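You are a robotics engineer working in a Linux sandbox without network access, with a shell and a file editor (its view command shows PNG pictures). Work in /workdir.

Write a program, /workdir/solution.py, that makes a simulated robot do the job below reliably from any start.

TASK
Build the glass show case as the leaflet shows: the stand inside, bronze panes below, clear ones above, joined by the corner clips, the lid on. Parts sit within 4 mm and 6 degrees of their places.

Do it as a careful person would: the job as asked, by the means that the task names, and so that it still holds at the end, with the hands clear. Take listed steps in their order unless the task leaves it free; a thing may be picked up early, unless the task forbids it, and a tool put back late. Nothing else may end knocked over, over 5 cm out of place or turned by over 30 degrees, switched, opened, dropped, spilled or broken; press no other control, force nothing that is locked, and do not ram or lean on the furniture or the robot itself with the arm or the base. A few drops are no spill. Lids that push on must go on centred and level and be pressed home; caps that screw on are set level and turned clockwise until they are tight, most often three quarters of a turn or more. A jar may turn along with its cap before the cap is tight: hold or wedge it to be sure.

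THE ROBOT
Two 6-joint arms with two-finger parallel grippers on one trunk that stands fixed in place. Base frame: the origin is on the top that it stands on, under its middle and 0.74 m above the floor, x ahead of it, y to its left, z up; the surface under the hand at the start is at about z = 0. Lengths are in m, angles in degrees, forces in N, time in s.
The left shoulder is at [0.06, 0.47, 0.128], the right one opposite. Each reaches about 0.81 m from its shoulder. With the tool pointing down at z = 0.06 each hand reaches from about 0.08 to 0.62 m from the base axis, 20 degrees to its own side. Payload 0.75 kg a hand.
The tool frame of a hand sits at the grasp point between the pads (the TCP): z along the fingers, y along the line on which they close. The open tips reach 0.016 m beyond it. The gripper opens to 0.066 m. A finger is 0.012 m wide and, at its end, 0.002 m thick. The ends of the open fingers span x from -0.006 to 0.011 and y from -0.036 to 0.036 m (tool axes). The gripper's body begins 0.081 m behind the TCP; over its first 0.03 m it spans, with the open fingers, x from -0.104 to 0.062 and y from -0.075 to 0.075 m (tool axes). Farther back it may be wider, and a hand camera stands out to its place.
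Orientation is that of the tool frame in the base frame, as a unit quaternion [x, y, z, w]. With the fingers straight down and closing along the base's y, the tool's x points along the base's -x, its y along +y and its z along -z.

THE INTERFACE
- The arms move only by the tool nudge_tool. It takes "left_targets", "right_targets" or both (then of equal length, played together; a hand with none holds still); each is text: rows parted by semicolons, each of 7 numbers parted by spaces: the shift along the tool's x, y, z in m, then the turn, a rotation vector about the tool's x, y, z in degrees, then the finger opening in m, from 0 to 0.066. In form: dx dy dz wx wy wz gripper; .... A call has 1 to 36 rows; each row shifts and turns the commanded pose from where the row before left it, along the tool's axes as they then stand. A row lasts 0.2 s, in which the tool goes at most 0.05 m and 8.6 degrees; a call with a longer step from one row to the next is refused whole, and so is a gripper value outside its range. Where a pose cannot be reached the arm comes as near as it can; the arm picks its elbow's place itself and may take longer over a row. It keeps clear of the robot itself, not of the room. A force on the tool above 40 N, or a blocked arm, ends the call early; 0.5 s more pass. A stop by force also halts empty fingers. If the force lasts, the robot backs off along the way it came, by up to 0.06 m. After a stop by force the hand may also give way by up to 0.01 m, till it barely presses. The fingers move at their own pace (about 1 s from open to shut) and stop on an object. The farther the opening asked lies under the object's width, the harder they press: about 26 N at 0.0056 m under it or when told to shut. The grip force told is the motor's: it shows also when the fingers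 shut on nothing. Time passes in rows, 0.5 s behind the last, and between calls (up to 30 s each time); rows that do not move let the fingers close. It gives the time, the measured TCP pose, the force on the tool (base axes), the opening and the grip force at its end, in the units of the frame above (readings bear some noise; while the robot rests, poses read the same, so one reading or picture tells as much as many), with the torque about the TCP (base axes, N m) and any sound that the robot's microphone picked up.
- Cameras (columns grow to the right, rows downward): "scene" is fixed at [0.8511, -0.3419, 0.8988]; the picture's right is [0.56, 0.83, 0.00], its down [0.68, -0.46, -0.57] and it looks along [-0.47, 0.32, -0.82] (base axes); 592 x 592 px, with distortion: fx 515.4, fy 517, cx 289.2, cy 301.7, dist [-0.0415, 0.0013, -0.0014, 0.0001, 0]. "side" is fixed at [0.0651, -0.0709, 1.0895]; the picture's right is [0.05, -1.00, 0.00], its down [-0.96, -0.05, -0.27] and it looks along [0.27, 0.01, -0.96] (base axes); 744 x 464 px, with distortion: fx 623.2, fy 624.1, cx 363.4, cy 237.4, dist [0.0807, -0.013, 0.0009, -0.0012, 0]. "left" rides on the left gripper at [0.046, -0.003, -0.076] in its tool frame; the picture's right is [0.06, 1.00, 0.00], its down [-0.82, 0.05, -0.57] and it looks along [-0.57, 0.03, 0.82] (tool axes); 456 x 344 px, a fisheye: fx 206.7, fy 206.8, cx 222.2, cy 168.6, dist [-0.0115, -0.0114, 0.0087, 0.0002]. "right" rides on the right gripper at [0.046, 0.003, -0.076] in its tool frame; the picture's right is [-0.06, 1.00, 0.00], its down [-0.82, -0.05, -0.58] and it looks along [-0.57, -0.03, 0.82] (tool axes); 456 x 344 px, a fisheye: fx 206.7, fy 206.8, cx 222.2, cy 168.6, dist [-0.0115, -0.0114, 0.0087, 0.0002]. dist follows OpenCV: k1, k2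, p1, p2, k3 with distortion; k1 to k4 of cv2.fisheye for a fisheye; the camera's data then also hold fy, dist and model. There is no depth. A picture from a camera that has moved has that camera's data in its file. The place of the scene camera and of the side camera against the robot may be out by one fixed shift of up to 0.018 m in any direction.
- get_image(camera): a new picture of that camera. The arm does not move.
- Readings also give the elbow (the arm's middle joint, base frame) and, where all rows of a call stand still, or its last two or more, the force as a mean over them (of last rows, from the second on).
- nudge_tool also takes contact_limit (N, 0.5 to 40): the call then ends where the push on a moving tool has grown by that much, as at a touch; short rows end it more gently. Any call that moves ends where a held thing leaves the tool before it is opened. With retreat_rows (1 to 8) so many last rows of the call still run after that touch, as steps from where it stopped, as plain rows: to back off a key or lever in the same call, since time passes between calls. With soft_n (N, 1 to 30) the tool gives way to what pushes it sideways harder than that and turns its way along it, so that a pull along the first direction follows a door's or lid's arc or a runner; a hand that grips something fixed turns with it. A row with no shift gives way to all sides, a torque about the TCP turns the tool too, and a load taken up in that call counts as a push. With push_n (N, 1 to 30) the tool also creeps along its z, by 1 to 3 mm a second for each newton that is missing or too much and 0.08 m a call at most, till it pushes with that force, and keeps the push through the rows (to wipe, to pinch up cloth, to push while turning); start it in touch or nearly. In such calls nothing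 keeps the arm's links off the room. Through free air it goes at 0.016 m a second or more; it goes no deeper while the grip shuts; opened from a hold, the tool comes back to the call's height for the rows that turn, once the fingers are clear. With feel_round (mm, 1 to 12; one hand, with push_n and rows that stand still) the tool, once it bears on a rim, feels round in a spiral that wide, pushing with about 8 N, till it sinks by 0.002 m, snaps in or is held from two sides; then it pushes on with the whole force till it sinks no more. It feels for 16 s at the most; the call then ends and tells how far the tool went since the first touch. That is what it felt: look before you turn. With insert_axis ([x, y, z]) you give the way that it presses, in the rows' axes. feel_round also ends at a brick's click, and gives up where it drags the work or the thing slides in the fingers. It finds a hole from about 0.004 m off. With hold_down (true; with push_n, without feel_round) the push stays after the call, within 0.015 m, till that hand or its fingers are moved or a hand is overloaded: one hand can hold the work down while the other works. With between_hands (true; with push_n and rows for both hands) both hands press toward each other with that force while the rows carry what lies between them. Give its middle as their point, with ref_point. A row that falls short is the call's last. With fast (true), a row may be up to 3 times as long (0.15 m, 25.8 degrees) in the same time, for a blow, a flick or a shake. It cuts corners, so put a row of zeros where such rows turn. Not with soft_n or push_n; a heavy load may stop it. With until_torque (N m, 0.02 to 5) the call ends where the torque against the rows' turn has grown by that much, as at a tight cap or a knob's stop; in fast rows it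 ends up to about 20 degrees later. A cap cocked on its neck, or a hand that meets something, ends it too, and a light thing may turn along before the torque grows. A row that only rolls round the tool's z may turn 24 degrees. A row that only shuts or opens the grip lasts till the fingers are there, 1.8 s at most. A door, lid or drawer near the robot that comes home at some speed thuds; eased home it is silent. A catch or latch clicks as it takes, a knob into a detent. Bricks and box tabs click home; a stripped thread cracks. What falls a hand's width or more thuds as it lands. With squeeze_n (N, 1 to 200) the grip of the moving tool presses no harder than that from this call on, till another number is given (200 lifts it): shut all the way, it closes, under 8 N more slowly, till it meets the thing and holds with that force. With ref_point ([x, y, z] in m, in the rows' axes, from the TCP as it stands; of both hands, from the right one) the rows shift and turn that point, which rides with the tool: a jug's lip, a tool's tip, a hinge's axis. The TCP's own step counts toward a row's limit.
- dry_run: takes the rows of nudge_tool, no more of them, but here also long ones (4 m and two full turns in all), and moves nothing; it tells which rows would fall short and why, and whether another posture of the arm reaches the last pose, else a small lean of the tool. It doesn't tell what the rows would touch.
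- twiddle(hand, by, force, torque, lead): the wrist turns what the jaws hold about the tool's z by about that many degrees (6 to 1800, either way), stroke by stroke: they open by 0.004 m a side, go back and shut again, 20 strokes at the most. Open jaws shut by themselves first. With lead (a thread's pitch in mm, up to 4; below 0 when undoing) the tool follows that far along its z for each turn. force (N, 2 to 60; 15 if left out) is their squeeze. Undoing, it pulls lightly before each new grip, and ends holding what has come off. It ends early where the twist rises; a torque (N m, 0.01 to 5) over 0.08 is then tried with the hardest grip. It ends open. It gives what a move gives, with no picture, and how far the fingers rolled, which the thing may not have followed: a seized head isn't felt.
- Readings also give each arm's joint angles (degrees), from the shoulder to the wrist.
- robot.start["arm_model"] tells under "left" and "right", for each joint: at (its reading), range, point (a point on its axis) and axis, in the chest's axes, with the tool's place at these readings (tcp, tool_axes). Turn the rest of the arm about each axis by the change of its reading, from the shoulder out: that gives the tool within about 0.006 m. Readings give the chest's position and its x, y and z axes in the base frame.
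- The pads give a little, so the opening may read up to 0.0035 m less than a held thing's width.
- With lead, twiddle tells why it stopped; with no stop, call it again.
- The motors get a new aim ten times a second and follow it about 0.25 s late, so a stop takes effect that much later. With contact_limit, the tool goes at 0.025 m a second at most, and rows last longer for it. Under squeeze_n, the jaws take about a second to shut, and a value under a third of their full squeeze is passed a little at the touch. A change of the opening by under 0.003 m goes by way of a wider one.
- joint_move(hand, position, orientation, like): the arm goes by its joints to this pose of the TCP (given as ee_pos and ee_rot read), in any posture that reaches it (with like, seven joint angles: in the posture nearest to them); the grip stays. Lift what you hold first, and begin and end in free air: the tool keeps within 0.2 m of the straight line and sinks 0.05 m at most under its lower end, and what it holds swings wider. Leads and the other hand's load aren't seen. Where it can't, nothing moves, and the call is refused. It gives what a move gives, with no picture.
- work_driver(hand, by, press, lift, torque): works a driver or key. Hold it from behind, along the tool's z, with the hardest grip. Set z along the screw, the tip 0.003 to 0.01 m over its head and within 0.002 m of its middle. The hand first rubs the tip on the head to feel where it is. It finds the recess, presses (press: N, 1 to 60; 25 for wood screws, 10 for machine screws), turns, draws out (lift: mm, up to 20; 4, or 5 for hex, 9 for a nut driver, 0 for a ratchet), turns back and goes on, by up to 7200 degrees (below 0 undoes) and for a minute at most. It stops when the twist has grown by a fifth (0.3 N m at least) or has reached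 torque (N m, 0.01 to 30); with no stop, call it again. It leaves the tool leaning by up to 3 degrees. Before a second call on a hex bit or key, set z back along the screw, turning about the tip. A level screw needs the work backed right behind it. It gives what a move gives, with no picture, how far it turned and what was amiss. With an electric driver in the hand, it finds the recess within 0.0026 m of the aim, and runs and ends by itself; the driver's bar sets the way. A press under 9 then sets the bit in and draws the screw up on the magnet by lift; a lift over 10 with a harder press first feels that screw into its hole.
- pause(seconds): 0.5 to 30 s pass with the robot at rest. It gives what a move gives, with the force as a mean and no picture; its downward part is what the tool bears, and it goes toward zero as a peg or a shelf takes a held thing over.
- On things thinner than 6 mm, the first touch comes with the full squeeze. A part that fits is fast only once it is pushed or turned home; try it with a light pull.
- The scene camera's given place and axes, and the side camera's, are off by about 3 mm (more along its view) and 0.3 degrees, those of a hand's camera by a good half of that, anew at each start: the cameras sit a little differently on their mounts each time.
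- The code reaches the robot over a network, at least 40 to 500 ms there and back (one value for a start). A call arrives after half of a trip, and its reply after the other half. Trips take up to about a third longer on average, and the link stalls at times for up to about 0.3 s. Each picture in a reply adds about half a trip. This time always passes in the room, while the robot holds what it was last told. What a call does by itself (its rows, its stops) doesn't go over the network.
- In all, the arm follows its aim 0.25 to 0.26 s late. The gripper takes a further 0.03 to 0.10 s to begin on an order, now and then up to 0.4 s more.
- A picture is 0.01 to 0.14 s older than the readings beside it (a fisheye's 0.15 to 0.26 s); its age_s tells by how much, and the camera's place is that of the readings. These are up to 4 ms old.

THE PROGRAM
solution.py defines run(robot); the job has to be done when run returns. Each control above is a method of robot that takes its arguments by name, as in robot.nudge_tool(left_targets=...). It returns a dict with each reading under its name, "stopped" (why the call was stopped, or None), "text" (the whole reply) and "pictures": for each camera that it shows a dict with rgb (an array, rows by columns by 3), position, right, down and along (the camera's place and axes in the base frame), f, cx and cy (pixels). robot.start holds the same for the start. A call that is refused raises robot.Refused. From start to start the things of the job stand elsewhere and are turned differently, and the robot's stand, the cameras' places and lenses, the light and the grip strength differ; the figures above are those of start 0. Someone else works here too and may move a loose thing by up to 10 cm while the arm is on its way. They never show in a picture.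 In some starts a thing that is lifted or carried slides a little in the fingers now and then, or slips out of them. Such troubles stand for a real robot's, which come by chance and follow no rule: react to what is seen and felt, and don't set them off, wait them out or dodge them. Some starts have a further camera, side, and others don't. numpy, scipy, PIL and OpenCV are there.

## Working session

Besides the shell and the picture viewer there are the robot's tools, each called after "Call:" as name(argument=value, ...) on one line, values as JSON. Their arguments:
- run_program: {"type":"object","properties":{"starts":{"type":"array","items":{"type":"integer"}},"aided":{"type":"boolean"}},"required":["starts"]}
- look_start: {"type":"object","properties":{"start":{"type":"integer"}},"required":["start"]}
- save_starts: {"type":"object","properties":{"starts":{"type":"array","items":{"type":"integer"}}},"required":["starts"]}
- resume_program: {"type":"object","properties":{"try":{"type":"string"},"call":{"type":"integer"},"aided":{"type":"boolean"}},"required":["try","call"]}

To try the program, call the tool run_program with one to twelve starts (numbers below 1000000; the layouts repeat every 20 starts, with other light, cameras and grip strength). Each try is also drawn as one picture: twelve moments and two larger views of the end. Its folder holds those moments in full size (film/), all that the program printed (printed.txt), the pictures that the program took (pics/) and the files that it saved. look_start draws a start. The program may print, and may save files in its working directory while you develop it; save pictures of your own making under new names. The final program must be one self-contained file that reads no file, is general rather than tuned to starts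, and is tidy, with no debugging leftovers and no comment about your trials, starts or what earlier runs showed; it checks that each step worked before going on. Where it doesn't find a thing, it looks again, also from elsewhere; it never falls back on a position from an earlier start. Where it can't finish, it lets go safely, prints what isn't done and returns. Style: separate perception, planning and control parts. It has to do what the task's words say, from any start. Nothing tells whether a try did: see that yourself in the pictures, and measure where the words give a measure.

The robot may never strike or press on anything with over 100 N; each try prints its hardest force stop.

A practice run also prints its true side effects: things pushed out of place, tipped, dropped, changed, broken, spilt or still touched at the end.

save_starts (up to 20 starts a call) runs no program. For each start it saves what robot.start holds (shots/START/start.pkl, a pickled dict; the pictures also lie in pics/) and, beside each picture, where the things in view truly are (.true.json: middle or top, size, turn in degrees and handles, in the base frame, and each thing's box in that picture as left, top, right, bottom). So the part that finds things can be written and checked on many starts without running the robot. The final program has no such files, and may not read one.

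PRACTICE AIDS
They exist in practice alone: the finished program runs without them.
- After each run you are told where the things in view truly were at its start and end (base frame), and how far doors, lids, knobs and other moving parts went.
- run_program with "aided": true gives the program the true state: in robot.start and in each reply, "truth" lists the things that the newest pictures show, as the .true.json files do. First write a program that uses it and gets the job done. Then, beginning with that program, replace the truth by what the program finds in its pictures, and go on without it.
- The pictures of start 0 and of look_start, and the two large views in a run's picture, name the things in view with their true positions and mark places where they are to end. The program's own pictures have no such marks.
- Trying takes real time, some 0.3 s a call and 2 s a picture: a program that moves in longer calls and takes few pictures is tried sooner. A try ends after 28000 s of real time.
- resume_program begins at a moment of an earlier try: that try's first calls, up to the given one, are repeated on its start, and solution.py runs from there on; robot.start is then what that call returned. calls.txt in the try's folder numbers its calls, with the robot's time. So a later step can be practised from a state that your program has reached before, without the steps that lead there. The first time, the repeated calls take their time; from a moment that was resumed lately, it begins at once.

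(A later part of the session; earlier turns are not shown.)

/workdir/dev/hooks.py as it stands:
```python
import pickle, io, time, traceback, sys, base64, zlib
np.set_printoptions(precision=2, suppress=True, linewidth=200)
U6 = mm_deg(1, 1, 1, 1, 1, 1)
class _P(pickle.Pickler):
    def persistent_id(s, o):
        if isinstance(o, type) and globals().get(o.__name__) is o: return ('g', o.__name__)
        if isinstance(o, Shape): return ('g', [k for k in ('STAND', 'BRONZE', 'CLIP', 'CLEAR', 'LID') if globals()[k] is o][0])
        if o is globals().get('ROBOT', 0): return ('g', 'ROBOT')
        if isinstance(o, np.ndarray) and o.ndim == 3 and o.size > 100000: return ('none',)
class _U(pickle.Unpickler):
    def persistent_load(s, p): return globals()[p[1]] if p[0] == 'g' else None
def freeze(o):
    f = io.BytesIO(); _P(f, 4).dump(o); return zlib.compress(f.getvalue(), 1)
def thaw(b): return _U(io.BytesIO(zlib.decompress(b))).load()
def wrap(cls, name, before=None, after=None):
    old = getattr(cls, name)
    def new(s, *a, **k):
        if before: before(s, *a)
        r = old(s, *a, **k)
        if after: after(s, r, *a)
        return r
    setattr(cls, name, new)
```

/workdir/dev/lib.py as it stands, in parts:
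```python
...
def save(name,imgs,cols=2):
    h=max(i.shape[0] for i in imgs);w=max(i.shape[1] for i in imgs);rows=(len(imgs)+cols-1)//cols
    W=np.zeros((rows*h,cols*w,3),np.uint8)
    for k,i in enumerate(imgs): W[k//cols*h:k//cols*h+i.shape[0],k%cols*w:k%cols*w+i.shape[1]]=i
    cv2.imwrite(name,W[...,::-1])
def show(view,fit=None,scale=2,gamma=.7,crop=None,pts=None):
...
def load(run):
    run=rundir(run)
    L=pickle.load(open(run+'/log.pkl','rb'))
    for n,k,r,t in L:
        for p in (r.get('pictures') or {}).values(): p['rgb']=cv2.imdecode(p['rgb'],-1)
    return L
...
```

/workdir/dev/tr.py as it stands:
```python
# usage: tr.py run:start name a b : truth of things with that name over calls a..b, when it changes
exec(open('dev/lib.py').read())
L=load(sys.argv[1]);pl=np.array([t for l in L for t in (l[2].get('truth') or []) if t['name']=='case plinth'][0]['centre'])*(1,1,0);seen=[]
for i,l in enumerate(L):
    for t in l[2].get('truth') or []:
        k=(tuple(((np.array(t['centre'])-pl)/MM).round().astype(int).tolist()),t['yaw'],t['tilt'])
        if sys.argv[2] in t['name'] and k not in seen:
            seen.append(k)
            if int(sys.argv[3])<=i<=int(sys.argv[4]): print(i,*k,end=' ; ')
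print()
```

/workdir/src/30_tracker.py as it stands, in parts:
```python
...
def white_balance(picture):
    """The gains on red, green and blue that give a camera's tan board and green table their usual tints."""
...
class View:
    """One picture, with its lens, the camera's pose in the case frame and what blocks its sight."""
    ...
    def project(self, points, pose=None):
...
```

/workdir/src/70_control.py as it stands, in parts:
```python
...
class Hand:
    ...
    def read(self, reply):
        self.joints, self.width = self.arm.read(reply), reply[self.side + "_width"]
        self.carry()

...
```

View /workdir/runs/020_start362/film.png

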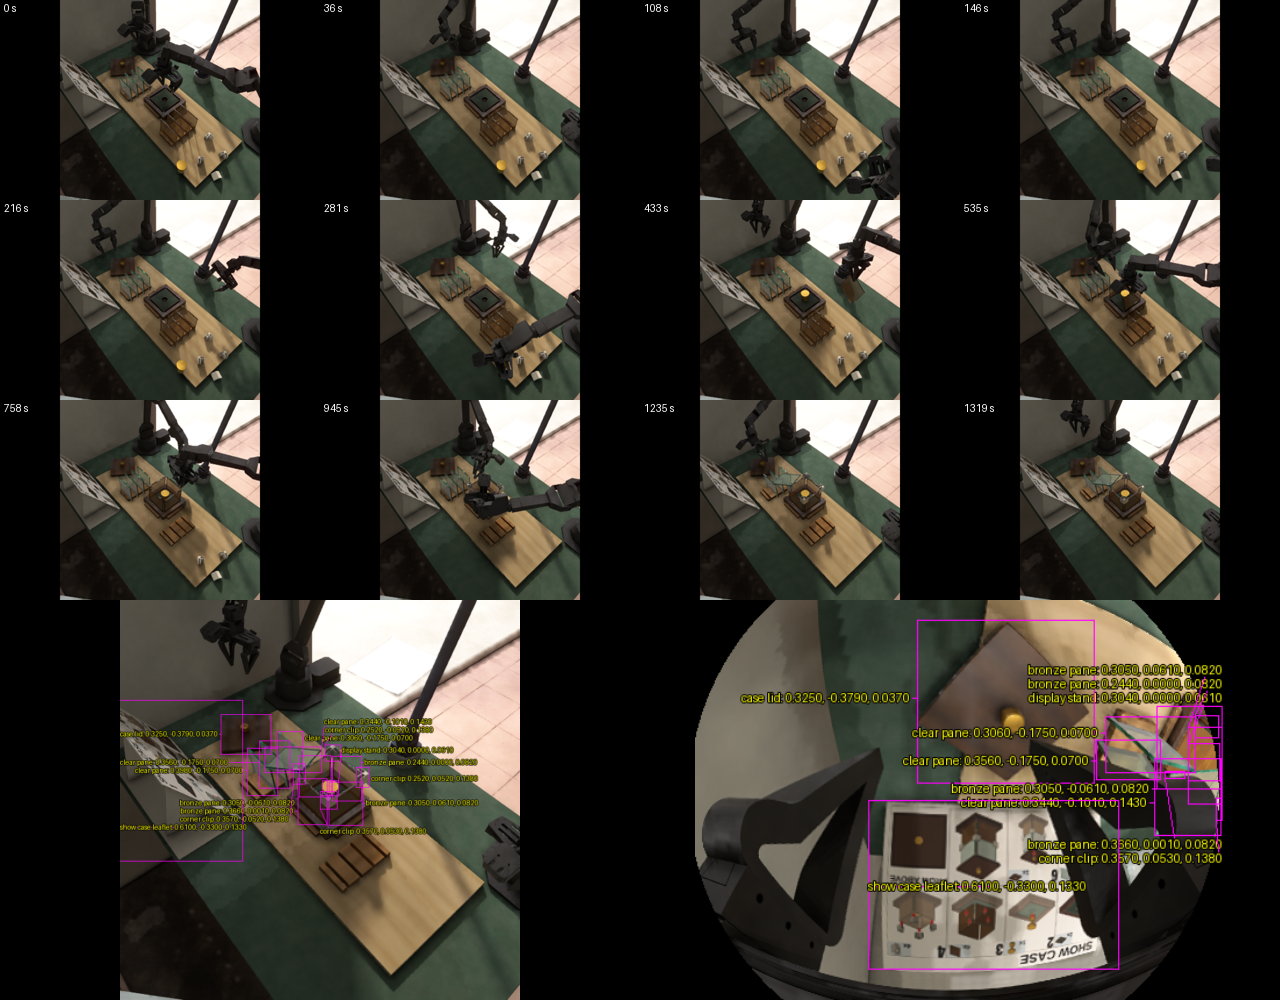

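```bash
cd /workdir; cat src/60_planning.py; cat src/55_search.py
```

```text
# ======================================================================================
# Planning: postures and routes
# ======================================================================================

JOINT_TRAVEL = np.array([0.45, 0.45, 0.35, 0.2, 0.25, 0.12])
EASY_LOW, EASY_HIGH = np.radians([-150, -95, 27, -160, 16, -166]), np.radians([150, 65, 165, 160, 119, 166])


def posture(hand, tool):
    """The joints for a tool pose, if they keep clear of the arm's limits and singularities; else None."""
    joints = hand.model.solve(tool)
    return joints if joints is not None and (joints > EASY_LOW).all() and (joints < EASY_HIGH).all() else None


def travel(one, other):
    return np.linalg.norm((one - other) * JOINT_TRAVEL, axis=-1)


class Room:
    """The free space for one hand, at one finger opening and with one load, among fixed obstacles."""

    MARGIN = 16 * MM
    ALLOWANCE = np.array([0, 4, 0, 4, 4, 4, 4, 4, 6, 6, 6]) * MM

    def __init__(self, hand, obstacles, width, load=None):
        self.hand, self.obstacles, self.width, self.load = hand, obstacles, width, load

    def gaps(self, joints):
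        """The distances of the arm's and the load's pieces from the obstacles and from the arm itself."""
        links = self.hand.model.links(joints)
        limbs = union([TURRET.at(links[0])] + [limb.at(links[index]) for index, limb in LIMBS])
        gaps = [outline(links, self.width).gaps(self.obstacles) - self.ALLOWANCE[:, None], FRONT.at(links[6]).gaps(limbs) + 12 * MM]
        if self.load is not None:
            gaps.append(self.load.at(links[6]).gaps(union([self.obstacles, limbs])))
        return np.concatenate([gap.ravel() for gap in gaps])

    def clearance(self, joints):
        return self.gaps(joints).min()

    def route(self, start, goal):
        """Joint waypoints from start to goal, by way of a lazily checked road map; None if there is no way."""
        ends = np.minimum(self.gaps(start), self.gaps(goal))
        needed = np.minimum(self.MARGIN, ends - 0.25 * np.abs(ends) - 0.5 * MM)
        downs = np.array([self.hand.arm.tool(joints)[2, :3] for joints in (start, goal)])
        sway = np.arccos(np.clip(downs[0] @ downs[1], -1, 1)) + 50 * DEG

        def free(joints):
            down = self.hand.arm.tool(joints)[2, :3]
            steady = self.load is None or np.arccos(np.clip(downs @ down, -1, 1)).sum() < sway
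            return steady and (self.gaps(joints) > needed).all()

        @functools.lru_cache(maxsize=None)
        def passable(one, other):
            count = int(travel(nodes[one], nodes[other]) / 0.012) + 2
            shares = sorted(range(1, count), key=lambda k: -(k & -k))
            return all(free(nodes[one] + (nodes[other] - nodes[one]) * share / count) for share in shares)

        nodes, tools = [start, goal], [self.hand.model.tool(start + share * (goal - start)) for share in (0, 1, 0.5, 0.25, 0.75)]
        straight = [nudged(tools[0], share * offset(*tools[:2])) for share in (0.2, 0.4, 0.6, 0.8)]
        for batch in ((), self.waypoints(tools), self.waypoints(straight), self.strays(start, goal)):
            nodes += [joints for joints in batch if joints is not None and free(joints)]
            path = shortest_path(travel(np.array(nodes)[:, None], np.array(nodes)) + 0.05, passable)
            if path is not None:
                return [nodes[index] for index in path[1:]]
        return None

    def drawn_back(self, tool, rise, pull):
        """A tool pose, but higher and nearer to the shoulder."""
        inward = unit((apply(self.hand.model.base(), self.hand.arm.shoulder) - tool[:3, 3]) * (1, 1, 0))
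        return shift(*(rise * EZ + pull * inward)) @ tool

    def waypoints(self, tools):
        for tool, rise, pull in itertools.product(tools, (0, 0.04, 0.09, 0.15, 0.23), (0, 0.06, 0.14, 0.24)):
            if rise + pull > 0:
                yield posture(self.hand, self.drawn_back(tool, rise, pull))

    def strays(self, start, goal):
        random = np.random.default_rng(0)
        for _ in range(260):
            shares = np.clip(random.uniform(-0.4, 1.4) + random.normal(0, (0, 0, 0, 0.2, 0.2, 0.5)), 0, 1)
            size = random.uniform(0.1, 1)
            tool = self.drawn_back(self.hand.model.tool(start + shares * (goal - start)), *size * random.uniform((0, -0.05), (0.3, 0.25)))
            yield posture(self.hand, nudged(tool, size * random.normal(0, mm_deg(60, 60, 10, 12, 12, 20))))


def shortest_path(lengths, passable):
    """The nodes from node 0 to node 1; edges are only checked once they lie on the shortest way."""
    while True:
        before = dijkstra(lengths, indices=1, return_predecessors=True)[1]
        if before[0] < 0:
            return None
        path = [0]
        while path[-1] != 1:
            path.append(before[path[-1]])
        blocked = next((edge for edge in zip(path, path[1:]) if not passable(*sorted(edge))), None)
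        if blocked is None:
            return path
        lengths[blocked] = lengths[blocked[::-1]] = 0


def tool_looking(eye, target, roll):
    """The tool pose whose camera lies at eye and sees the target just beyond the fingertips."""
    along = unit(target - eye)
    side = unit(np.cross(along, EZ + 0.01 * EX))
    rotation = np.c_[np.cross(side, along), side, along] @ rot(EZ, roll) @ rot(EY, 17 * DEG)
    return frame(rotation, eye) @ shift(-0.0465, 0, 0.0764)


def vantages(hand, room, target, distances, elevations, turns=16):
    """Free postures from which the hand's camera looks at the target, each with the effort of going there."""
    for distance, elevation, k in itertools.product(distances, elevations, range(turns)):
        eye = target + distance * rot(EZ, 2 * np.pi * k / turns) @ rot(EY, -elevation * DEG) @ EX
        postures = (posture(hand, tool_looking(eye, target, roll * DEG)) for roll in (0, 90, 180, 270))
        efforts = [(travel(joints, hand.joints) + 0.12 * awkwardness(joints), joints) for joints in postures if joints is not None]
        yield from itertools.islice((way for way in cheapest_first(efforts) if room.clearance(way[1]) > room.MARGIN), 1)


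def cheapest_first(ways):
    return sorted(ways, key=lambda way: way[0])




def ground_under(points):
    """The height of the board or the table under each point."""
    low, high = BENCH.RIM.min(0)[:2], BENCH.RIM.max(0)[:2]
    return BOARD_TOP * ((points[..., :2] > low) & (points[..., :2] < high)).all(-1)


def settled(shape, pose):
    """A pose that stands on z = 0, raised and tilted until it rests on the board, the table or both."""
    points = shape.body.at(pose).points
    feet = points[points[:, 2] < MM]
    feet = (feet + np.linspace(0, 1, 25)[:, None, None, None] * (feet[:, None] - feet)).reshape(-1, 3)
    heights, middle = ground_under(feet), feet.mean(0) * (1, 1, 0)
    if np.ptp(heights) == 0:
        return raised(pose, heights[0])
    rows = np.c_[(feet - middle)[:, :2], np.ones(len(feet))]
    along_x, along_y, height = linprog((0, 0, 1), -rows, -heights, bounds=[(-0.4, 0.4)] * 2 + [(0, None)]).x
    return raised(about(middle, motion(np.array([0, 0, 0, along_y, -along_x, 0]))), height) @ pose


class Clues:
    """What the colours in one picture tell about loose parts, where nothing known is in the way."""

    PALETTE = np.array([GREY, TAN, GREEN, BROWN, BRASS], np.float32)
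    IN_SHADE = np.array([(0.2, 0.05), (0.08, 0.01), (0, 0), (0, 0), (0, 0)], np.float32)
    STRIDE = 2

    def __init__(self, view, known):
        self.view, self.eye = view, view.pose[:3, 3]
        found, light = tints(view.smooth), view.smooth.mean(-1) + 10
        self.lightness = light / np.percentile(np.r_[light[np.linalg.norm(found - TAN, axis=-1) < 0.15], 160], 70)
        shade = np.clip(-np.log(self.lightness), -0.2, 1.1)[..., None, None]
        self.distances = np.linalg.norm(found[..., None, :] - self.PALETTE - shade * self.IN_SHADE, axis=-1)
        pixels = np.stack(np.meshgrid(*(np.arange(0.5, size, self.STRIDE) for size in view.size)), -1)
        rays = view.rays(pixels)
        self.floor = self.eye - rays * self.eye[2] / np.minimum(rays[..., 2:], -1e-3)
        self.open = (np.abs(self.floor[..., :2]) < BENCH.TABLE).all(-1) & view.inside(pixels)
        glaring = (view.smooth[::self.STRIDE, ::self.STRIDE, 1] + 10) / view.gains[1] > 255
        self.open &= ~(glaring & (ground_under(self.floor + rays * BOARD_TOP / np.minimum(rays[..., 2:], -1e-3)) > 0))
        if view.blockers is not None:
            self.cover(view.blockers.at(view.pose))
        self.cover(known)

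    def cover(self, body):
        self.open[self.open] = ~body.hides(self.eye, self.floor[self.open], 2 * MM)

    def evidence(self, shape):
        """For each pixel, from -1 to 1, whether it has the shape's colours; and whether it counts at all."""
        own = np.isin(self.PALETTE[:, 0], np.float32(shape.tints)[:, 0])
        margin = self.distances[..., ~own].min(-1) - self.distances[..., own].min(-1)
        counts = cv2.resize(self.open.astype(np.float32), tuple(self.view.size))
        return np.dstack([np.clip(np.minimum(margin, self.lightness - shape.darkest) / 0.1, -1, 1) * counts, counts])

    def on_level(self, evidence, points):
        pixels = self.view.project(points)
        return self.view.colours(pixels, evidence) * self.view.inside(pixels)[..., None]

    def shadow(self, body, centre, cell, half):
        """The body's outline as the camera sees it, on a square grid that lies level about a centre."""
        rays = body.points - self.eye
        points = self.eye + rays * (centre[2] - self.eye[2]) / np.minimum(rays[:, 2:], -1e-3)
        cells = np.rint(16 * np.clip((points - centre)[:, :2] / cell + half, -999, 999)).astype(np.int32)
        image = np.zeros((2 * half + 1,) * 2, np.float32)
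        for piece in np.split(cells, body.first_points[1:]):
            cv2.fillConvexPoly(image, cv2.convexHull(piece), 1, shift=4)
        return 0.5 * (image + cv2.erode(image, np.ones((3, 3))))


def level_grid(centre, cell, half_x, half_y):
    x, y = np.meshgrid(np.arange(-half_x, half_x + 1), np.arange(-half_y, half_y + 1))
    return centre + cell * np.stack([x, y, 0 * x], -1)


class Search:
    """Looks for loose parts of one shape in some pictures: first by colour, then by outline, then by edges."""

    HALF, RANGE = 45, 16
    CONVINCING = 0.42

    def __init__(self, sight, clues, shape):
        self.sight, self.shape, self.clues = sight, shape, clues
        self.evidence = [each.evidence(shape) for each in clues]
        self.cell = np.ptp(shape.body.points, axis=0).max() / 30

    def spots(self, count):
        """The places where most of the shape's colour is seen."""
        cell, foot = 4 * MM, self.shape.body.points[self.shape.body.at(self.shape.rests[0]).points[:, 2] < MM]
        points = level_grid(np.zeros(3), cell, *(BENCH.TABLE / cell).astype(int))
        points[..., 2] = ground_under(points) + 16 * MM
        votes = sum(each.on_level(evidence, points) for each, evidence in zip(self.clues, self.evidence))
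        votes = cv2.GaussianBlur(votes, (0, 0), 0.22 * np.ptp(foot[:, 0]) / cell)
        share = votes[..., 0] / (votes[..., 1] + 0.6)
        peaks = (share == cv2.dilate(share, np.ones((7, 7)))) & (share > -0.2) & (votes[..., 0] + votes[..., 1] > 0.5)
        return points[peaks][np.argsort(-share[peaks])[:count]]

    def patches(self, centre, half):
        grid = level_grid(centre, self.cell, half, half)
        return [each.on_level(evidence, grid) for each, evidence in zip(self.clues, self.evidence)]

    def outlines(self, pose, centre):
        solid = self.shape.solid.at(pose)
        return [each.shadow(solid, centre, self.cell, self.HALF) for each in self.clues]

    def overlap(self, pose):
        """The sum of the evidence within the shape's outlines, and the area of these outlines that counts."""
        centre = self.shape.body.at(pose).points.mean(0)
        pairs = zip(self.patches(centre, self.HALF), self.outlines(pose, centre))
        return sum((patch * outline[..., None]).sum((0, 1)) for patch, outline in pairs) / 30 ** 2

    def poses(self, spot):
        """Poses near a spot whose outlines cover most of the colour, the best first."""
        patches = [np.ascontiguousarray(patch[..., 0]) for patch in self.patches(spot, self.HALF + self.RANGE)]
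        levels = np.unique(ground_under(spot + 20 * self.cell * NORMALS))
        found = []
        for level, (rest, turns) in itertools.product(levels, zip(self.shape.rests, self.shape.turns)):
            scores, poses = [], []
            for yaw in np.arange(0, turns, 10) * DEG:
                flat = shift(*spot[:2], 0) @ turn(EZ, yaw) @ rest
                outlines = self.outlines(raised(flat, level), spot)
                total = sum(cv2.matchTemplate(patch, outline, cv2.TM_CCORR) for patch, outline in zip(patches, outlines))
                _, score, _, cells = cv2.minMaxLoc(total)
                scores.append(score)
                poses.append(shift(*(np.array(cells) - self.RANGE) * self.cell, 0) @ flat)
            for index in np.flatnonzero(scores == maximum_filter1d(scores, 5, mode="wrap")):
                steps = 3 * MM * np.r_[[np.zeros(3)], NORMALS][:1 if len(levels) == 1 else 5]
                found += [settled(self.shape, shift(*step) @ poses[index]) for step in steps]
        ranked = sorted(found, key=lambda pose: -self.overlap(pose)[0])[:30]
        return [pose for index, pose in enumerate(ranked)
                if all(self.shape.apart(pose, other) > 6.5 * MM for other in ranked[:index])][:6]

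    def judge(self, pose, area=None):
        """The merit of a pose, mostly from the share of its edges that are seen, and the pose fitted to these edges."""
        part, points = Part(self.shape, pose), self.shape.body.at(pose).points
        views = [each.view for each in self.clues if each.view.sees(points).any()] or [self.clues[0].view]
        found = self.sight.measure(views, {part: (pose, part.lying_spread(2.5))}, 14)[part]
        evidence, own_area = self.overlap(found.pose)
        points = self.shape.body.at(found.pose).points
        floating = points[:, 2].min() > ground_under(points).max() + 6 * MM
        colour = max(-0.5, evidence / (area or own_area + 0.05))
        return found.support * found.count / (found.count + 15) + 0.13 * colour - 0.2 * floating, found.pose

    def best(self):
        """The likeliest part that is not yet known, or None. A pose that led nowhere more than once counts less."""
        for spot in self.spots(5):
            poses = self.poses(spot)
            evidence, area = self.overlap(poses[0])
            if evidence > 0.15 * area + 0.1:
                merits, poses = zip(*(self.judge(pose, area) for pose in poses))
                merits = np.array(merits) - [0.07 * len(self.sight.world.forgotten_at(self.shape, pose)[1:]) for pose in poses]
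                if merits.max() > self.CONVINCING:
                    return Part(self.shape, poses[merits.argmax()])
        return None


def standing_part(sight, views, shape):
    """A missing part that the pictures show in a place where it can be by now, or in a rack; or None."""
    world = sight.world
    places = world.open_places(shape) if BUILD_ORDER.index(shape) <= BUILD_ORDER.index(world.next_shape()) else []
    parts = [Part(shape, pose) for pose in places] + [Part(shape, pose, True) for pose in world.free_slots() if not shape.rests]
    spreads = [np.diag(2 * (shape.in_rack if part.racked else shape.slack)) for part in parts]
    findings = [(sight.measure(views, {part: (part.pose, spread)}, 14)[part], part) for part, spread in zip(parts, spreads)]
    for found, part in sorted(findings, key=lambda pair: -pair[0].support)[:1]:
        if found.support > 0.42 and found.count > 30:
            part.place, part.pose = None if part.racked else part.pose, found.pose
            return part
    return None


def find_missing(sight, views):
    """Adds to the world those of the missing parts that the pictures show."""
    world = sight.world
    clues = [Clues(view, world.known()) for view in views]
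    for shape in (LID, STAND, CLIP, BRONZE, CLEAR):
        while views and world.lacks(shape):
            part = (Search(sight, clues, shape).best() if shape.rests else None) or standing_part(sight, views, shape)
            if part is None:
                break
            world.add(part)
            for each in clues:
                each.cover(part.solid())
    if not world.lacking():
        world.unexplored = []


def confirm(sight, view, part):
    """The pose of a part that is about to be picked up, from a picture taken just above it; None if it is not there."""
    if part.shape.rests and part.level() < BOARD_TOP + 5 * MM:
        merit, pose = Search(sight, [Clues(view, sight.world.known([part]))], part.shape).judge(part.pose)
        return pose if merit > Search.CONVINCING or part.found_again else None
    found = sight.measure([view], {part: (part.pose, np.diag(part.shape.in_rack if part.racked else part.shape.slack))}, 14)[part]
    return found.pose if found.support > 0.35 else part.pose


def measure_in_hand(sight, views, hand, others):
    """Fits a held part, and others with it. The part may have slid or turned between the pads, even by a lot."""
    part, tool = hand.part, views[0].pose @ inverse(hand.model.seat())
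    hand.grasp(part, hand.grip, part.pose)

    def scan(slid, turned):
        pose = tool @ shift(*tool[2, :3] * (-1, 0, -1) * slid * MM) @ about(PAD, turn(EY, turned * DEG)) @ hand.hold
        return sight.measure(views, {part: (pose, hand.spread_of_part(part.shape.sliding))}, 30)[part]

    findings = sight.measure(views, {part: (tool @ hand.hold, hand.spread_of_part()), **others}, 16)
    slips = [scan(4, 0)]
    if max(findings[part].support, slips[0].support) < part.shape.usual_support:
        slips += [scan(slid, turned) for slid in (0, part.shape.longest_slide) for turned in (-36, -18, 0, 18, 36)]
    slip = max(slips, key=lambda found: found.support)
    if slip.support > findings[part].support + 0.04:
        findings = sight.measure(views, {part: (slip.pose, hand.spread_of_part()), **others}, 9)
    return findings
```

```bash
cd /workdir; grep -v "moved\|lined\|stroked\|survey\|watcher\|true_up\|let_go\|insert\|hold\|meas " runs/020_start341/trace.txt | awk '/FETCH clip/{f=1} /FETCH clear/{f=0} f||/EXPLORED/' | awk '/judged/{if($4>0.3)print; next}{print}' | cut -c1-170; python3 dev/tr.py 20:341 clip 0 420 | cut -c1-1500; python3 dev/tr.py 20:359 leaflet 0 600
```

```text
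22 EXPLORED lid 52.0 -373.5 15.5 | stand 127.3 428.0 14.0 | clip 88.9 466.4 6.1 | clip 70.5 285.7 30.9 | clip -14.4 301.4 31.4 | clip -83.6 394.6 30.8
164 FETCH clip left from -14.4 301.4 31.4 rest 0 lean 0 t 882
166    judged clip 0.48 -14.2 301.0 31.3
170 DELIVER left to -61.0 61.0 138.0 final cost 0.2 lean 0
186   ENTERED
190 CHECKED clip -0.2 -0.8 -0.6 -0.5 -0.3 0.3
190 FETCH clip left from -83.6 394.6 30.8 rest 0 lean 15 t 992
192 TROUBLE the clip is not where it was
192 recover
193 search
201    judged clip 0.43 -51.2 321.1 31.4
201 FETCH clip left from 70.5 285.7 30.9 rest 0 lean 15 t 1054
203    judged clip 0.53 70.9 286.0 30.8
208 DELIVER left to 61.0 61.0 138.0 final cost 0.3 lean 15
221   ENTERED
225 CHECKED clip -0.2 -0.3 -0.7 0.1 -0.3 0.2
225 FETCH clip left from -51.2 321.1 31.4 rest 0 lean 30 t 1154
227    judged clip 0.49 -51.9 322.0 31.4
231 DELIVER left to -61.0 -61.0 138.0 final cost 0.6 lean 30
247   ENTERED
251 CHECKED clip -0.4 -0.6 0.6 -1.3 -0.8 -0.8
251 FETCH clip left from 88.9 466.4 6.1 rest 1 lean 45 t 1278
254    judged clip 0.36 95.3 462.6 6.2
254 TROUBLE the clip is not where it was
254 recover
255 search
263    judged clip 0.43 88.4 464.2 7.0
263    judged clip 0.41 77.0 461.3 6.5
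263    judged clip 0.41 81.5 468.4 15.8
263    judged clip 0.40 80.5 458.7 20.9
263    judged clip 0.32 86.2 460.5 20.8
263    judged clip 0.42 96.8 460.5 15.0
263 FETCH clip left from 88.4 464.2 7.0 rest 1 lean 1 t 1344
268 TROUBLE the left arm: stopped in row 8 (left hand): the force on the tool passed its limit at 42 N (the readings are from after the stop); the commanded pose is now t
268 recover
269 search
271   unlocated left
277    judged clip 0.35 82.9 445.5 6.4
277    judged clip 0.41 89.8 442.6 15.4
277    judged clip 0.36 74.3 451.5 15.3
277    judged clip 0.38 83.0 446.8 22.6
277    judged clip 0.34 93.8 449.7 6.5
277    judged clip 0.31 160.6 -102.1 35.7
283    judged clip 0.45 93.8 461.3 6.4
283    judged clip 0.45 99.7 457.6 15.6
283    judged clip 0.37 80.0 459.8 6.2
283    judged clip 0.40 91.7 459.0 20.8
283    judged clip 0.36 84.6 466.8 15.9
283    judged clip 0.46 95.7 450.2 6.3
283 FETCH clip left from 95.7 450.2 6.3 rest 1 lean 0 t 1460
285    judged clip 0.34 95.9 452.0 6.2
285 TROUBLE the clip is not where it was
285 recover
286 search
294    judged clip 0.49 92.2 465.6 5.9
294    judged clip 0.44 81.7 463.5 5.7
294    judged clip 0.41 83.4 459.8 21.1
294    judged clip 0.47 92.0 464.3 21.0
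294    judged clip 0.44 84.6 468.1 15.6
294    judged clip 0.41 81.9 448.1 5.9
294 FETCH clip left from 92.0 464.3 21.0 rest 2 lean 52 t 1509
296 TROUBLE the clip is not where it was
296 recover
297 search
305    judged clip 0.42 89.5 442.3 15.3
305    judged clip 0.37 84.0 448.0 6.9
305    judged clip 0.36 95.7 451.7 6.0
305    judged clip 0.39 100.2 459.3 15.2
305    judged clip 0.33 74.5 450.6 14.9
305 FETCH clip left from 89.5 442.3 15.3 rest 0 lean 30 t 1577
307    judged clip 0.39 89.8 442.6 15.3
307 TROUBLE the clip is not where it was
307 recover
308 search
316    judged clip 0.41 79.9 460.2 6.4
316    judged clip 0.45 83.9 458.6 21.2
316    judged clip 0.40 91.8 464.6 6.2
316    judged clip 0.41 81.7 447.6 6.2
316    judged clip 0.38 74.9 451.7 15.5
316    judged clip 0.39 84.9 468.3 15.3
316 FETCH clip left from 83.9 458.6 21.2 rest 2 lean 36 t 1635
318    judged clip 0.37 84.0 457.2 21.3
318 TROUBLE the clip is not where it was
318 recover
319 search
323   unlocated left
327    judged clip 0.43 99.7 458.6 15.2
327    judged clip 0.33 96.7 461.2 6.0
327    judged clip 0.34 84.8 468.3 15.0
327 FETCH clip left from 99.7 458.6 15.2 rest 0 lean 30 t 1691
329   unlocated left
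329    judged clip 0.49 99.9 459.7 15.1
330 TROUBLE something is in the way of the left hand
330 recover
331 search
339    judged clip 0.82 83.9 458.5 21.5
339    judged clip 0.46 80.9 460.8 6.1
339    judged clip 0.38 92.3 463.1 5.9
339    judged clip 0.32 91.0 458.9 20.9
339    judged clip 0.41 87.0 456.9 5.2
339 FETCH clip left from 83.9 458.5 21.5 rest 2 lean 45 t 1752
341    judged clip 0.67 83.6 458.5 21.5
345 DELIVER left to 85.3 371.5 30.5 regrip cost 2.9 lean 45
351 FETCH clip left from 84.3 371.8 30.5 rest 0 lean 30 t 1833
354    judged clip 0.59 88.3 374.6 30.6
358 DELIVER left to 61.0 -61.0 138.0 final cost 1.0 lean 30
383   ENTERED
387 CHECKED clip -0.6 0.1 -0.3 0.5 0.4 0.5
0 (-73, 387, 31) 101.0 0 ; 0 (-26, 301, 31) -44.0 0 ; 0 (84, 456, 14) 151.0 90 ; 0 (80, 295, 31) 180.0 0 ; 43 (80, 295, 31) -180.0 0 ; 168 (-27, 301, 31) -44.0 0 ; 169 (-28, 303, 64) -44.0 0 ; 170 (-28, 303, 64) -45.0 0 ; 171 (-43, 65, 182) 105.0 2 ; 172 (-52, 54, 182) 89.0 2 ; 173 (-53, 53, 183) 89.0 2 ; 176 (-53, 55, 159) 89.0 1 ; 177 (-54, 54, 158) 89.0 1 ; 178 (-53, 54, 159) 90.0 1 ; 181 (-55, 54, 159) 90.0 0 ; 182 (-54, 54, 160) 90.0 0 ; 183 (-54, 52, 144) 90.0 2 ; 184 (-52, 52, 137) 90.0 0 ; 185 (-52, 52, 138) 90.0 0 ; 186 (-52, 53, 138) 90.0 0 ; 191 (-40, 316, 31) 108.0 0 ; 206 (80, 294, 31) 179.0 0 ; 207 (80, 295, 64) 179.0 0 ; 209 (53, 53, 182) 0.0 1 ; 210 (53, 52, 182) 0.0 1 ; 213 (53, 53, 162) 0.0 0 ; 214 (54, 54, 162) 0.0 0 ; 215 (53, 54, 162) 0.0 0 ; 218 (54, 53, 145) 0.0 2 ; 219 (52, 52, 138) 0.0 0 ; 229 (-41, 316, 31) 108.0 0 ; 230 (-41, 317, 66) 108.0 0 ; 232 (-39, 316, 67) 108.0 0 ; 233 (-53, -51, 183) 180.0 1 ; 234 (-53, -54, 183) -180.0 0 ; 237 (-54, -54, 158) 180.0 2 ; 238 (-54, -54, 158) -180.0 2 ; 239 (-54, -53, 158) -180.0 2 ; 243 (-53, -53, 159) -180.0 2 ; 244 (-53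, -55, 147) -180.0 3 ; 244 (-53, 52, 138) 90.0 0 ; 245 (-53, -53, 138) -180.0 1 ; 248 (-53, -53, 138) -180.0 0 ; 266 (87, 455, 14) 154.0 90 ; 267 (87, 456, 14) 149.0 90 ; 268 (87, 455, 14) 151.0 90 ; 330 (85, 458, 11) 149.0 90 ; 331 (84, 459, 8) 149.0 90 ; 343 (83, 458, 8) 149.0 90 ; 344 (82, 458, 43) 150.0 90 ; 346 (78, 360, 64) 21.0 2 ; 348 (80, 362, 38) 20.0 8 ; 349 (81, 362, 32) 20.0 8 ; 
8 (306, -351, 133) -90.0 0 ; 
```

```bash
cd /workdir; grep -n "FETCH clip" runs/020_start350/trace.txt | cut -c1-100; python3 - <<'E'
exec(open('dev/lib.py').read())
ims=[]
for run,cs,pos in (('20:341',(254,257,259,261,263,279),(84,456,14)),):
    L=load(run)
    for c in cs:
        while L[c][0]!='get_image': c+=1
        cam=L[c][1]['camera'];v=View(L[c][2]['pictures'][cam],white_balance(L[0][2]['pictures'][cam]))
        t=min([t for t in L[c][2]['truth'] if t['name']=='corner clip'],key=lambda t:np.hypot(t['centre'][0]-.339,t['centre'][1]-.406))
        b=[t[k] for k in t if 'box' in k][0]
        b=b[cam] if isinstance(b,dict) else b
        u=((b[0]+b[2])/2,(b[1]+b[3])/2)
        ims.append(show(v,None,5,crop=(u[0]-40,u[1]-30,u[0]+40,u[1]+30)))
save('v/a.png',ims,3)
E
```

```text
464:249 FETCH clip left from 107.5 456.9 16.0 rest 0 lean 0 t 1256
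508:274 FETCH clip left from -22.3 349.8 31.2 rest 0 lean 15 t 1348
553:301 FETCH clip left from 58.4 326.0 31.3 rest 0 lean 30 t 1448
622:341 FETCH clip left from -41.3 461.3 6.0 rest 1 lean 0 t 1595
642:355 FETCH clip left from 92.4 382.9 20.7 rest 1 lean 60 t 1643Traceback (most recent call last):
  File "<stdin>", line 9, in <module>
IndexError: list index out of range
```

View /workdir/v/a.png

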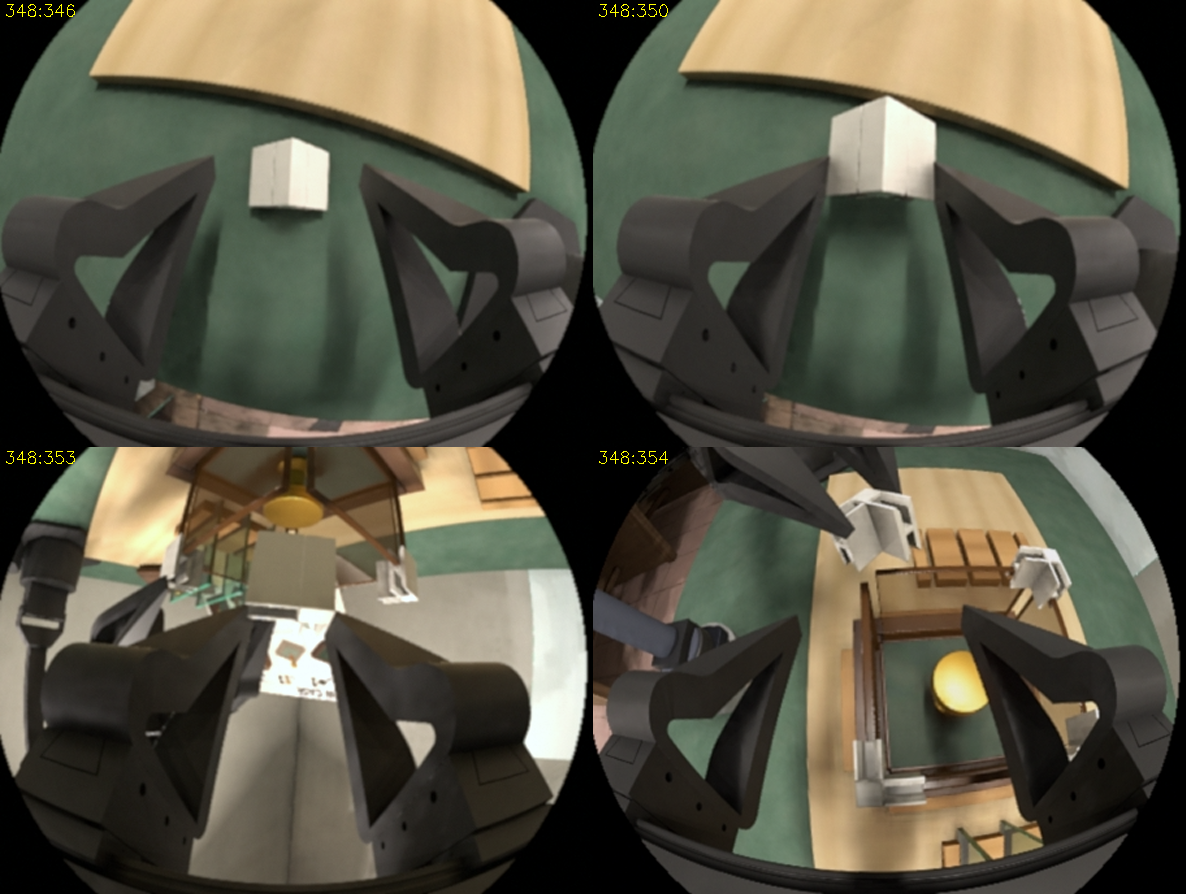

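```bash
cd /workdir; cat dev/lib.py; python3 - <<'E'
exec(open('dev/lib.py').read())
ims=[]
for run,cs,pos in (('20:341',(254,257,259,261,263,279),(84,456,14)),):
    L=load(run)
    for c in cs:
        while L[c][0]!='get_image': c+=1
        cam=L[c][1]['camera'];v=View(L[c][2]['pictures'][cam],white_balance(L[0][2]['pictures'][cam]))
        u=v.project(np.array([[.339,.406,.014]]))[0];u=np.clip(u,(50,40),(400,300))
        ims.append(show(v,None,4,crop=(u[0]-50,u[1]-40,u[0]+50,u[1]+40)))
save('v/a.png',ims,3)
E
```

```text
import os; os.environ["OMP_NUM_THREADS"]="1"; os.environ["OPENBLAS_NUM_THREADS"]="1"
import glob,pickle,time,sys
for f in sorted(glob.glob('/workdir/src/*.py')): exec(compile(open(f).read(),f,'exec'))
exec(open('/workdir/dev/hooks.py').read())
def save(name,imgs,cols=2):
    h=max(i.shape[0] for i in imgs);w=max(i.shape[1] for i in imgs);rows=(len(imgs)+cols-1)//cols
    W=np.zeros((rows*h,cols*w,3),np.uint8)
    for k,i in enumerate(imgs): W[k//cols*h:k//cols*h+i.shape[0],k%cols*w:k%cols*w+i.shape[1]]=i
    cv2.imwrite(name,W[...,::-1])
def show(view,fit=None,scale=2,gamma=.7,crop=None,pts=None):
    img=cv2.resize((255*(view.rgb.clip(0,255)/255)**gamma).astype(np.uint8),None,fx=scale,fy=scale,interpolation=cv2.INTER_CUBIC)
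    def dot(u,col):
        u=(u+.5)*scale-.5
        if np.abs(u).max()<5000: cv2.circle(img,(int(u[0]*16),int(u[1]*16)),14 if scale>1.5 else 9,col,-1,cv2.LINE_AA,4)
    if fit is not None:
        k=0
        for p in fit.probes:
            n=len(p.points)
            if p.view is view:
                mv=(fit.offsets-fit.misses)[k:k+n,0]; hit=(fit.strengths*np.exp(-.5*(fit.misses/.9)**2))[k:k+n].max(1,initial=0)
                for u,h in zip(p.pixels+mv[:,None]*p.normals,hit): dot(u,(0,80,255) if h>.4 else (255,0,0))
            k+=n
    if pts is not None:
        for u in view.project(pts): dot(u,(255,0,255))
    if crop is not None:
        x0,y0,x1,y1=[int(c*scale) for c in crop]; img=img[max(y0,0):y1,max(x0,0):x1]
    return img
def tool_of(r,h): return frame(Rotation.from_quat(r[h+'_ee_rot']).as_matrix(),r[h+'_ee_pos'])

def load(run):
    run=rundir(run)
    L=pickle.load(open(run+'/log.pkl','rb'))
    for n,k,r,t in L:
        for p in (r.get('pictures') or {}).values(): p['rgb']=cv2.imdecode(p['rgb'],-1)
    return L
def rectify(v,T,us,vs,step,grid,gamma=.5):
    a,b=np.meshgrid(np.arange(*us,step),np.arange(*vs,step));u=v.project(apply(T,np.stack([a,b,a*0],-1)*MM))
    im=(255*(v.colours(u,v.rgb).clip(0,255)/255)**gamma*v.inside(u,0)[...,None]).astype(np.uint8)
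    for g in range(-2000,2000,grid):
        if us[0]<=g<us[1]: c=int((g-us[0])/step);im[::4,c]=(255,0,0);cv2.putText(im,str(g),(c+1,10),0,.35,(255,0,0))
        if vs[0]<=g<vs[1]: c=int((g-vs[0])/step);im[c,::4]=(255,0,0);cv2.putText(im,str(g),(0,c-1),0,.35,(255,0,0))
    return im

import json
def rundir(run):
    if isinstance(run,str) and ':' in run: return '/workdir/runs/%03d_start%s'%(int(run.split(':')[0]),run.split(':')[1])
    return sorted(glob.glob('/workdir/runs/%03d_*'%run))[0] if not isinstance(run,str) else run
def snaps(run): return pickle.load(open(rundir(run)+'/snaps.pkl','rb'))
class Replay:
    def __init__(s,L,i=0): s.L,s.i,s.start=L,i,L[0][2]
    def get_image(s,camera):
        s.i+=1;assert s.L[s.i][0]=='get_image',s.L[s.i][0];return s.L[s.i][2]
def refill(v,L):
    c=L[v.index][1]['camera'];w=View(L[v.index][2]['pictures'][c],v.gains if hasattr(v,'gains') else white_balance(start_of(3)['pictures'][c]));v.rgb,v.smooth=w.rgb,w.smooth;return v
FITS=[]
wrap(Fit,'__init__',None,lambda s,*a:(FITS.append(s),FITS.__delitem__(slice(0,-20))))
def start_of(n): return pickle.load(open(f'/workdir/shots/{n}/start.pkl','rb'))
def truth_of(n): return [t for f in glob.glob(f'/workdir/shots/{n}/pics/*.true.json') for t in json.load(open(f))['things']]
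```

View /workdir/v/a.png

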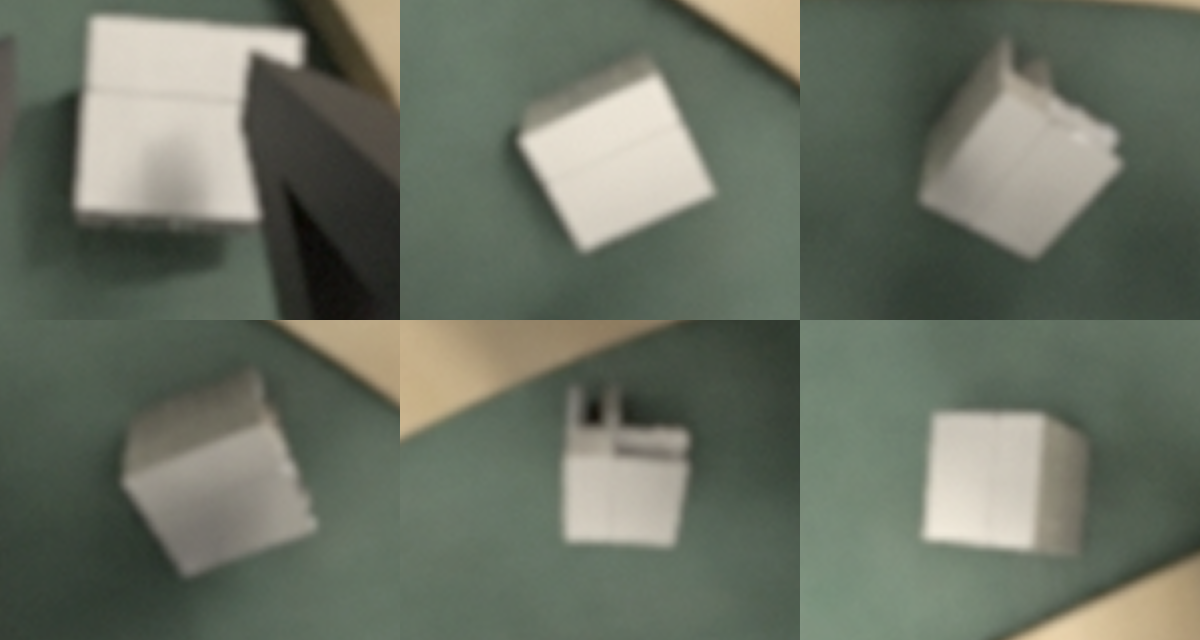

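```bash
cd /workdir; for s in 346 352; do echo == $s; grep -v "judged\|meas " runs/020_start$s/trace.txt | grep -B9 -A12 "no free way" | cut -c1-170; done; echo == 362; grep -v "judged\|meas " runs/020_start362/trace.txt | grep -B6 -A6 "^370 recover" | cut -c1-170; echo == 340;  grep -v "judged" runs/020_start340/trace.txt | grep -B14 -A6 "does not sit" | cut -c1-170; python3 dev/tr.py 20:342 clip 220 283 | cut -c1-900
```

```text
== 346
408    moved r 6 off -0.1 0.2 0.5 0.3 -0.0 -0.1 
410 CHECKED clear pane 1.2 1.0 -0.1 0.1 -0.8 -0.3
410 FETCH clear pane right from 131.0 -175.0 15.0 rest - lean 52 t 2068
411    moved r 15 off 0.4 2.5 2.7 0.4 -0.3 -0.3 
413    moved r 7 off 0.3 -1.3 -0.0 0.1 -0.3 -0.3 
415    moved r 5 off 2.3 -0.8 -2.4 -0.1 0.2 -0.6 
415 pass_over
417    moved l 50 off -1.2 0.1 -0.9 -0.2 0.2 -0.2 
418    moved r 26 off -4.4 2.0 -2.6 -0.7 -0.0 0.0 
419 TROUBLE there is no free way for the left arm
419 recover
419 TROUBLE there is no way to move the clear pane
419 recover
419 DELIVER right to 5.0 -175.0 15.0 regrip cost 0.6 lean 52
419 insert
420    moved r 25 off -0.1 1.3 2.5 0.0 0.2 0.0 
421    moved l 18 off -0.4 -1.6 5.5 -0.1 0.1 0.1 
421   watcher at 104.8 256.5 154.5
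423    hold -2.3 0.1 -0.4 -0.0 -0.3 -0.1
423   survey keys -2.2 0.7 52.8 | -2.4 0.6 45.6 rot 0.2 3.8 -0.1 seat 0.0 0.0 0.0 0.0 0.0 0.0 w 4.1
424    moved r 6 off 0.5 -0.6 -0.2 -0.2 -0.1 -0.1 
427    lined 0.5 -0.1 0.0 | 0.0 -0.0 0.6 rot 0.3 -1.0 0.3
== 352
69    moved l 5 off 0.9 0.7 2.3 -0.1 -0.1 0.2 
71 CHECKED stand -0.2 -1.6 -1.1 -2.0 0.8 -0.1
71 FETCH bronze pane left from 5.0 175.0 15.0 rest - lean 30 t 454
72    moved l 9 off 0.3 0.2 0.9 -0.1 -0.0 0.1 
74    moved l 7 off 1.0 0.0 1.3 -0.3 -0.1 -0.0 
76    moved l 5 off 1.2 1.7 -3.0 0.1 0.2 0.2 
76 DELIVER left to -0.0 -61.0 27.3 final cost 0.7 lean 30
76 insert
77    moved r 32 off 1.1 0.9 -0.9 -0.1 0.2 -0.3 
77 TROUBLE there is no free way for the left arm
77 recover
77 DELIVER left to -61.0 0.0 27.3 final cost 0.2 lean 30
77 insert
78    moved l 10 off -0.3 0.1 -1.8 0.2 -0.2 -0.1 
80    moved r 57 off 0.4 -0.8 1.3 0.1 -0.2 0.1 
80   watcher at -132.2 -54.3 85.9
82    hold 1.1 0.2 1.2 0.2 -1.1 -0.2
82   survey keys -5.0 -0.7 50.3 | -5.2 -0.6 44.4 rot -0.4 3.1 0.1 seat 0.0 0.0 0.0 0.0 0.0 0.0 w 4.0
83    moved l 6 off 0.2 -0.4 0.6 0.3 -0.4 0.0 
86    lined -0.6 -0.5 0.8 | -0.3 -0.6 -0.3 rot -0.6 -0.8 -0.1
88    hold 0.6 0.4 0.8 -0.0 -0.4 -0.3
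88   survey keys -3.9 -0.5 33.7 | -4.3 -0.3 24.1 rot 0.5 5.1 0.1 seat 0.0 0.0 0.0 0.0 0.0 0.0 w 4.0
== 362
364   survey keys -1.0 1.7 42.8 | -2.5 -0.1 43.2 rot 5.7 -3.7 5.9 seat -0.4 -0.0 -0.0 0.0 0.0 0.0 w 38.4
365    moved l 6 off 0.2 -1.6 0.1 -0.2 -0.2 0.0 
367    lined -0.3 0.7 0.1 | -0.3 0.8 0.4 rot -0.7 -0.3 0.2
369    hold 1.5 -0.2 0.7 -1.3 0.7 0.1
369   survey keys -3.0 -2.7 20.2 | -1.2 -1.1 20.1 rot -2.8 2.7 -6.2 seat -0.3 0.1 -0.0 0.0 0.0 0.1 w 38.4
370 TROUBLE the left arm refused a move: row 1 steps farther than a row can; nothing moved
370 recover
371    moved l 4 off 0.6 -0.6 3.5 -0.2 -0.2 -0.2 contact
371 DELIVER left to 61.0 61.0 138.0 final cost 1.2 lean 55
371 insert
372    moved r 32 off -0.4 1.4 -0.3 -0.1 0.0 0.1 
373    moved l 2 off 1.3 0.3 -0.9 0.1 0.1 0.1 
374    moved r 17 off 0.2 0.7 -0.3 -0.0 0.2 -0.2 
== 340
168    meas bronze pane sup 0.43 n 111 d -35.4 0.0 2.3 -0.0 18.1 0.7
168    meas bronze pane sup 0.49 n 125 d -6.0 0.0 0.7 -0.0 0.4 0.9
168    meas bronze pane sup 0.48 n 101 d 30.6 0.2 1.7 -0.2 -13.8 0.9
168    meas bronze pane sup 0.25 n 119 d 4.9 -0.1 -1.6 -0.2 -3.0 1.1
168    meas bronze pane sup 0.22 n 78 d -11.7 0.3 3.1 -0.1 4.4 0.1
168    meas bronze pane sup 0.40 n 95 d -31.2 0.2 -1.5 -0.1 15.2 0.6
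168    meas bronze pane sup 0.43 n 96 d -1.6 0.2 -9.1 -0.2 -1.8 0.5
168    meas bronze pane sup 0.37 n 102 d 16.6 0.3 13.2 -0.1 -8.2 1.1
168    meas bronze pane sup 0.25 n 88 d 7.9 -0.0 3.4 -0.0 0.1 0.8
168    hold 12.4 0.6 2.6 0.3 2.3 -0.9
168   survey keys -9.4 2.2 5.9 | -9.4 1.9 3.0 rot -0.2 1.5 -0.1 seat 0.0 0.0 0.0 0.0 0.0 0.0 w 4.3
168 let_go
170    moved l 7 off 1.2 -0.0 4.0 -0.6 -0.4 0.0 
172    meas bronze pane sup 0.31 n 114 d -0.3 -0.3 -0.0 0.4 -0.0 -0.3
172 TROUBLE the bronze pane does not sit
172 recover
172 FETCH bronze pane right from 59.2 -9.7 31.8 rest - lean 14 t 1030
173    moved l 17 off 3.5 0.6 -0.3 -0.2 -0.1 0.1 
175    moved r 36 off 0.5 -0.1 -0.4 0.0 -0.1 0.0 
176    meas bronze pane sup 0.35 n 58 d 0.0 -0.1 0.0 0.2 0.0 0.0
177    moved r 8 off 1.8 -1.7 -1.7 -0.1 0.1 -0.1 
224 (100, 358, 31) -135.0 0 ; 225 (102, 360, 65) -135.0 1 ; 227 (99, 359, 32) -135.0 0 ; 228 (99, 360, 31) -135.0 0 ; 242 (3, 406, 31) 149.0 0 ; 243 (5, 407, 65) 149.0 0 ; 245 (4, 407, 33) 149.0 0 ; 246 (4, 407, 31) 150.0 0 ; 261 (98, 360, 31) -134.0 0 ; 262 (99, 361, 64) -134.0 0 ; 264 (98, 360, 33) -134.0 0 ; 279 (4, 406, 31) 149.0 0 ; 280 (4, 406, 64) 149.0 0 ; 282 (6, 406, 66) 149.0 0 ; 
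```

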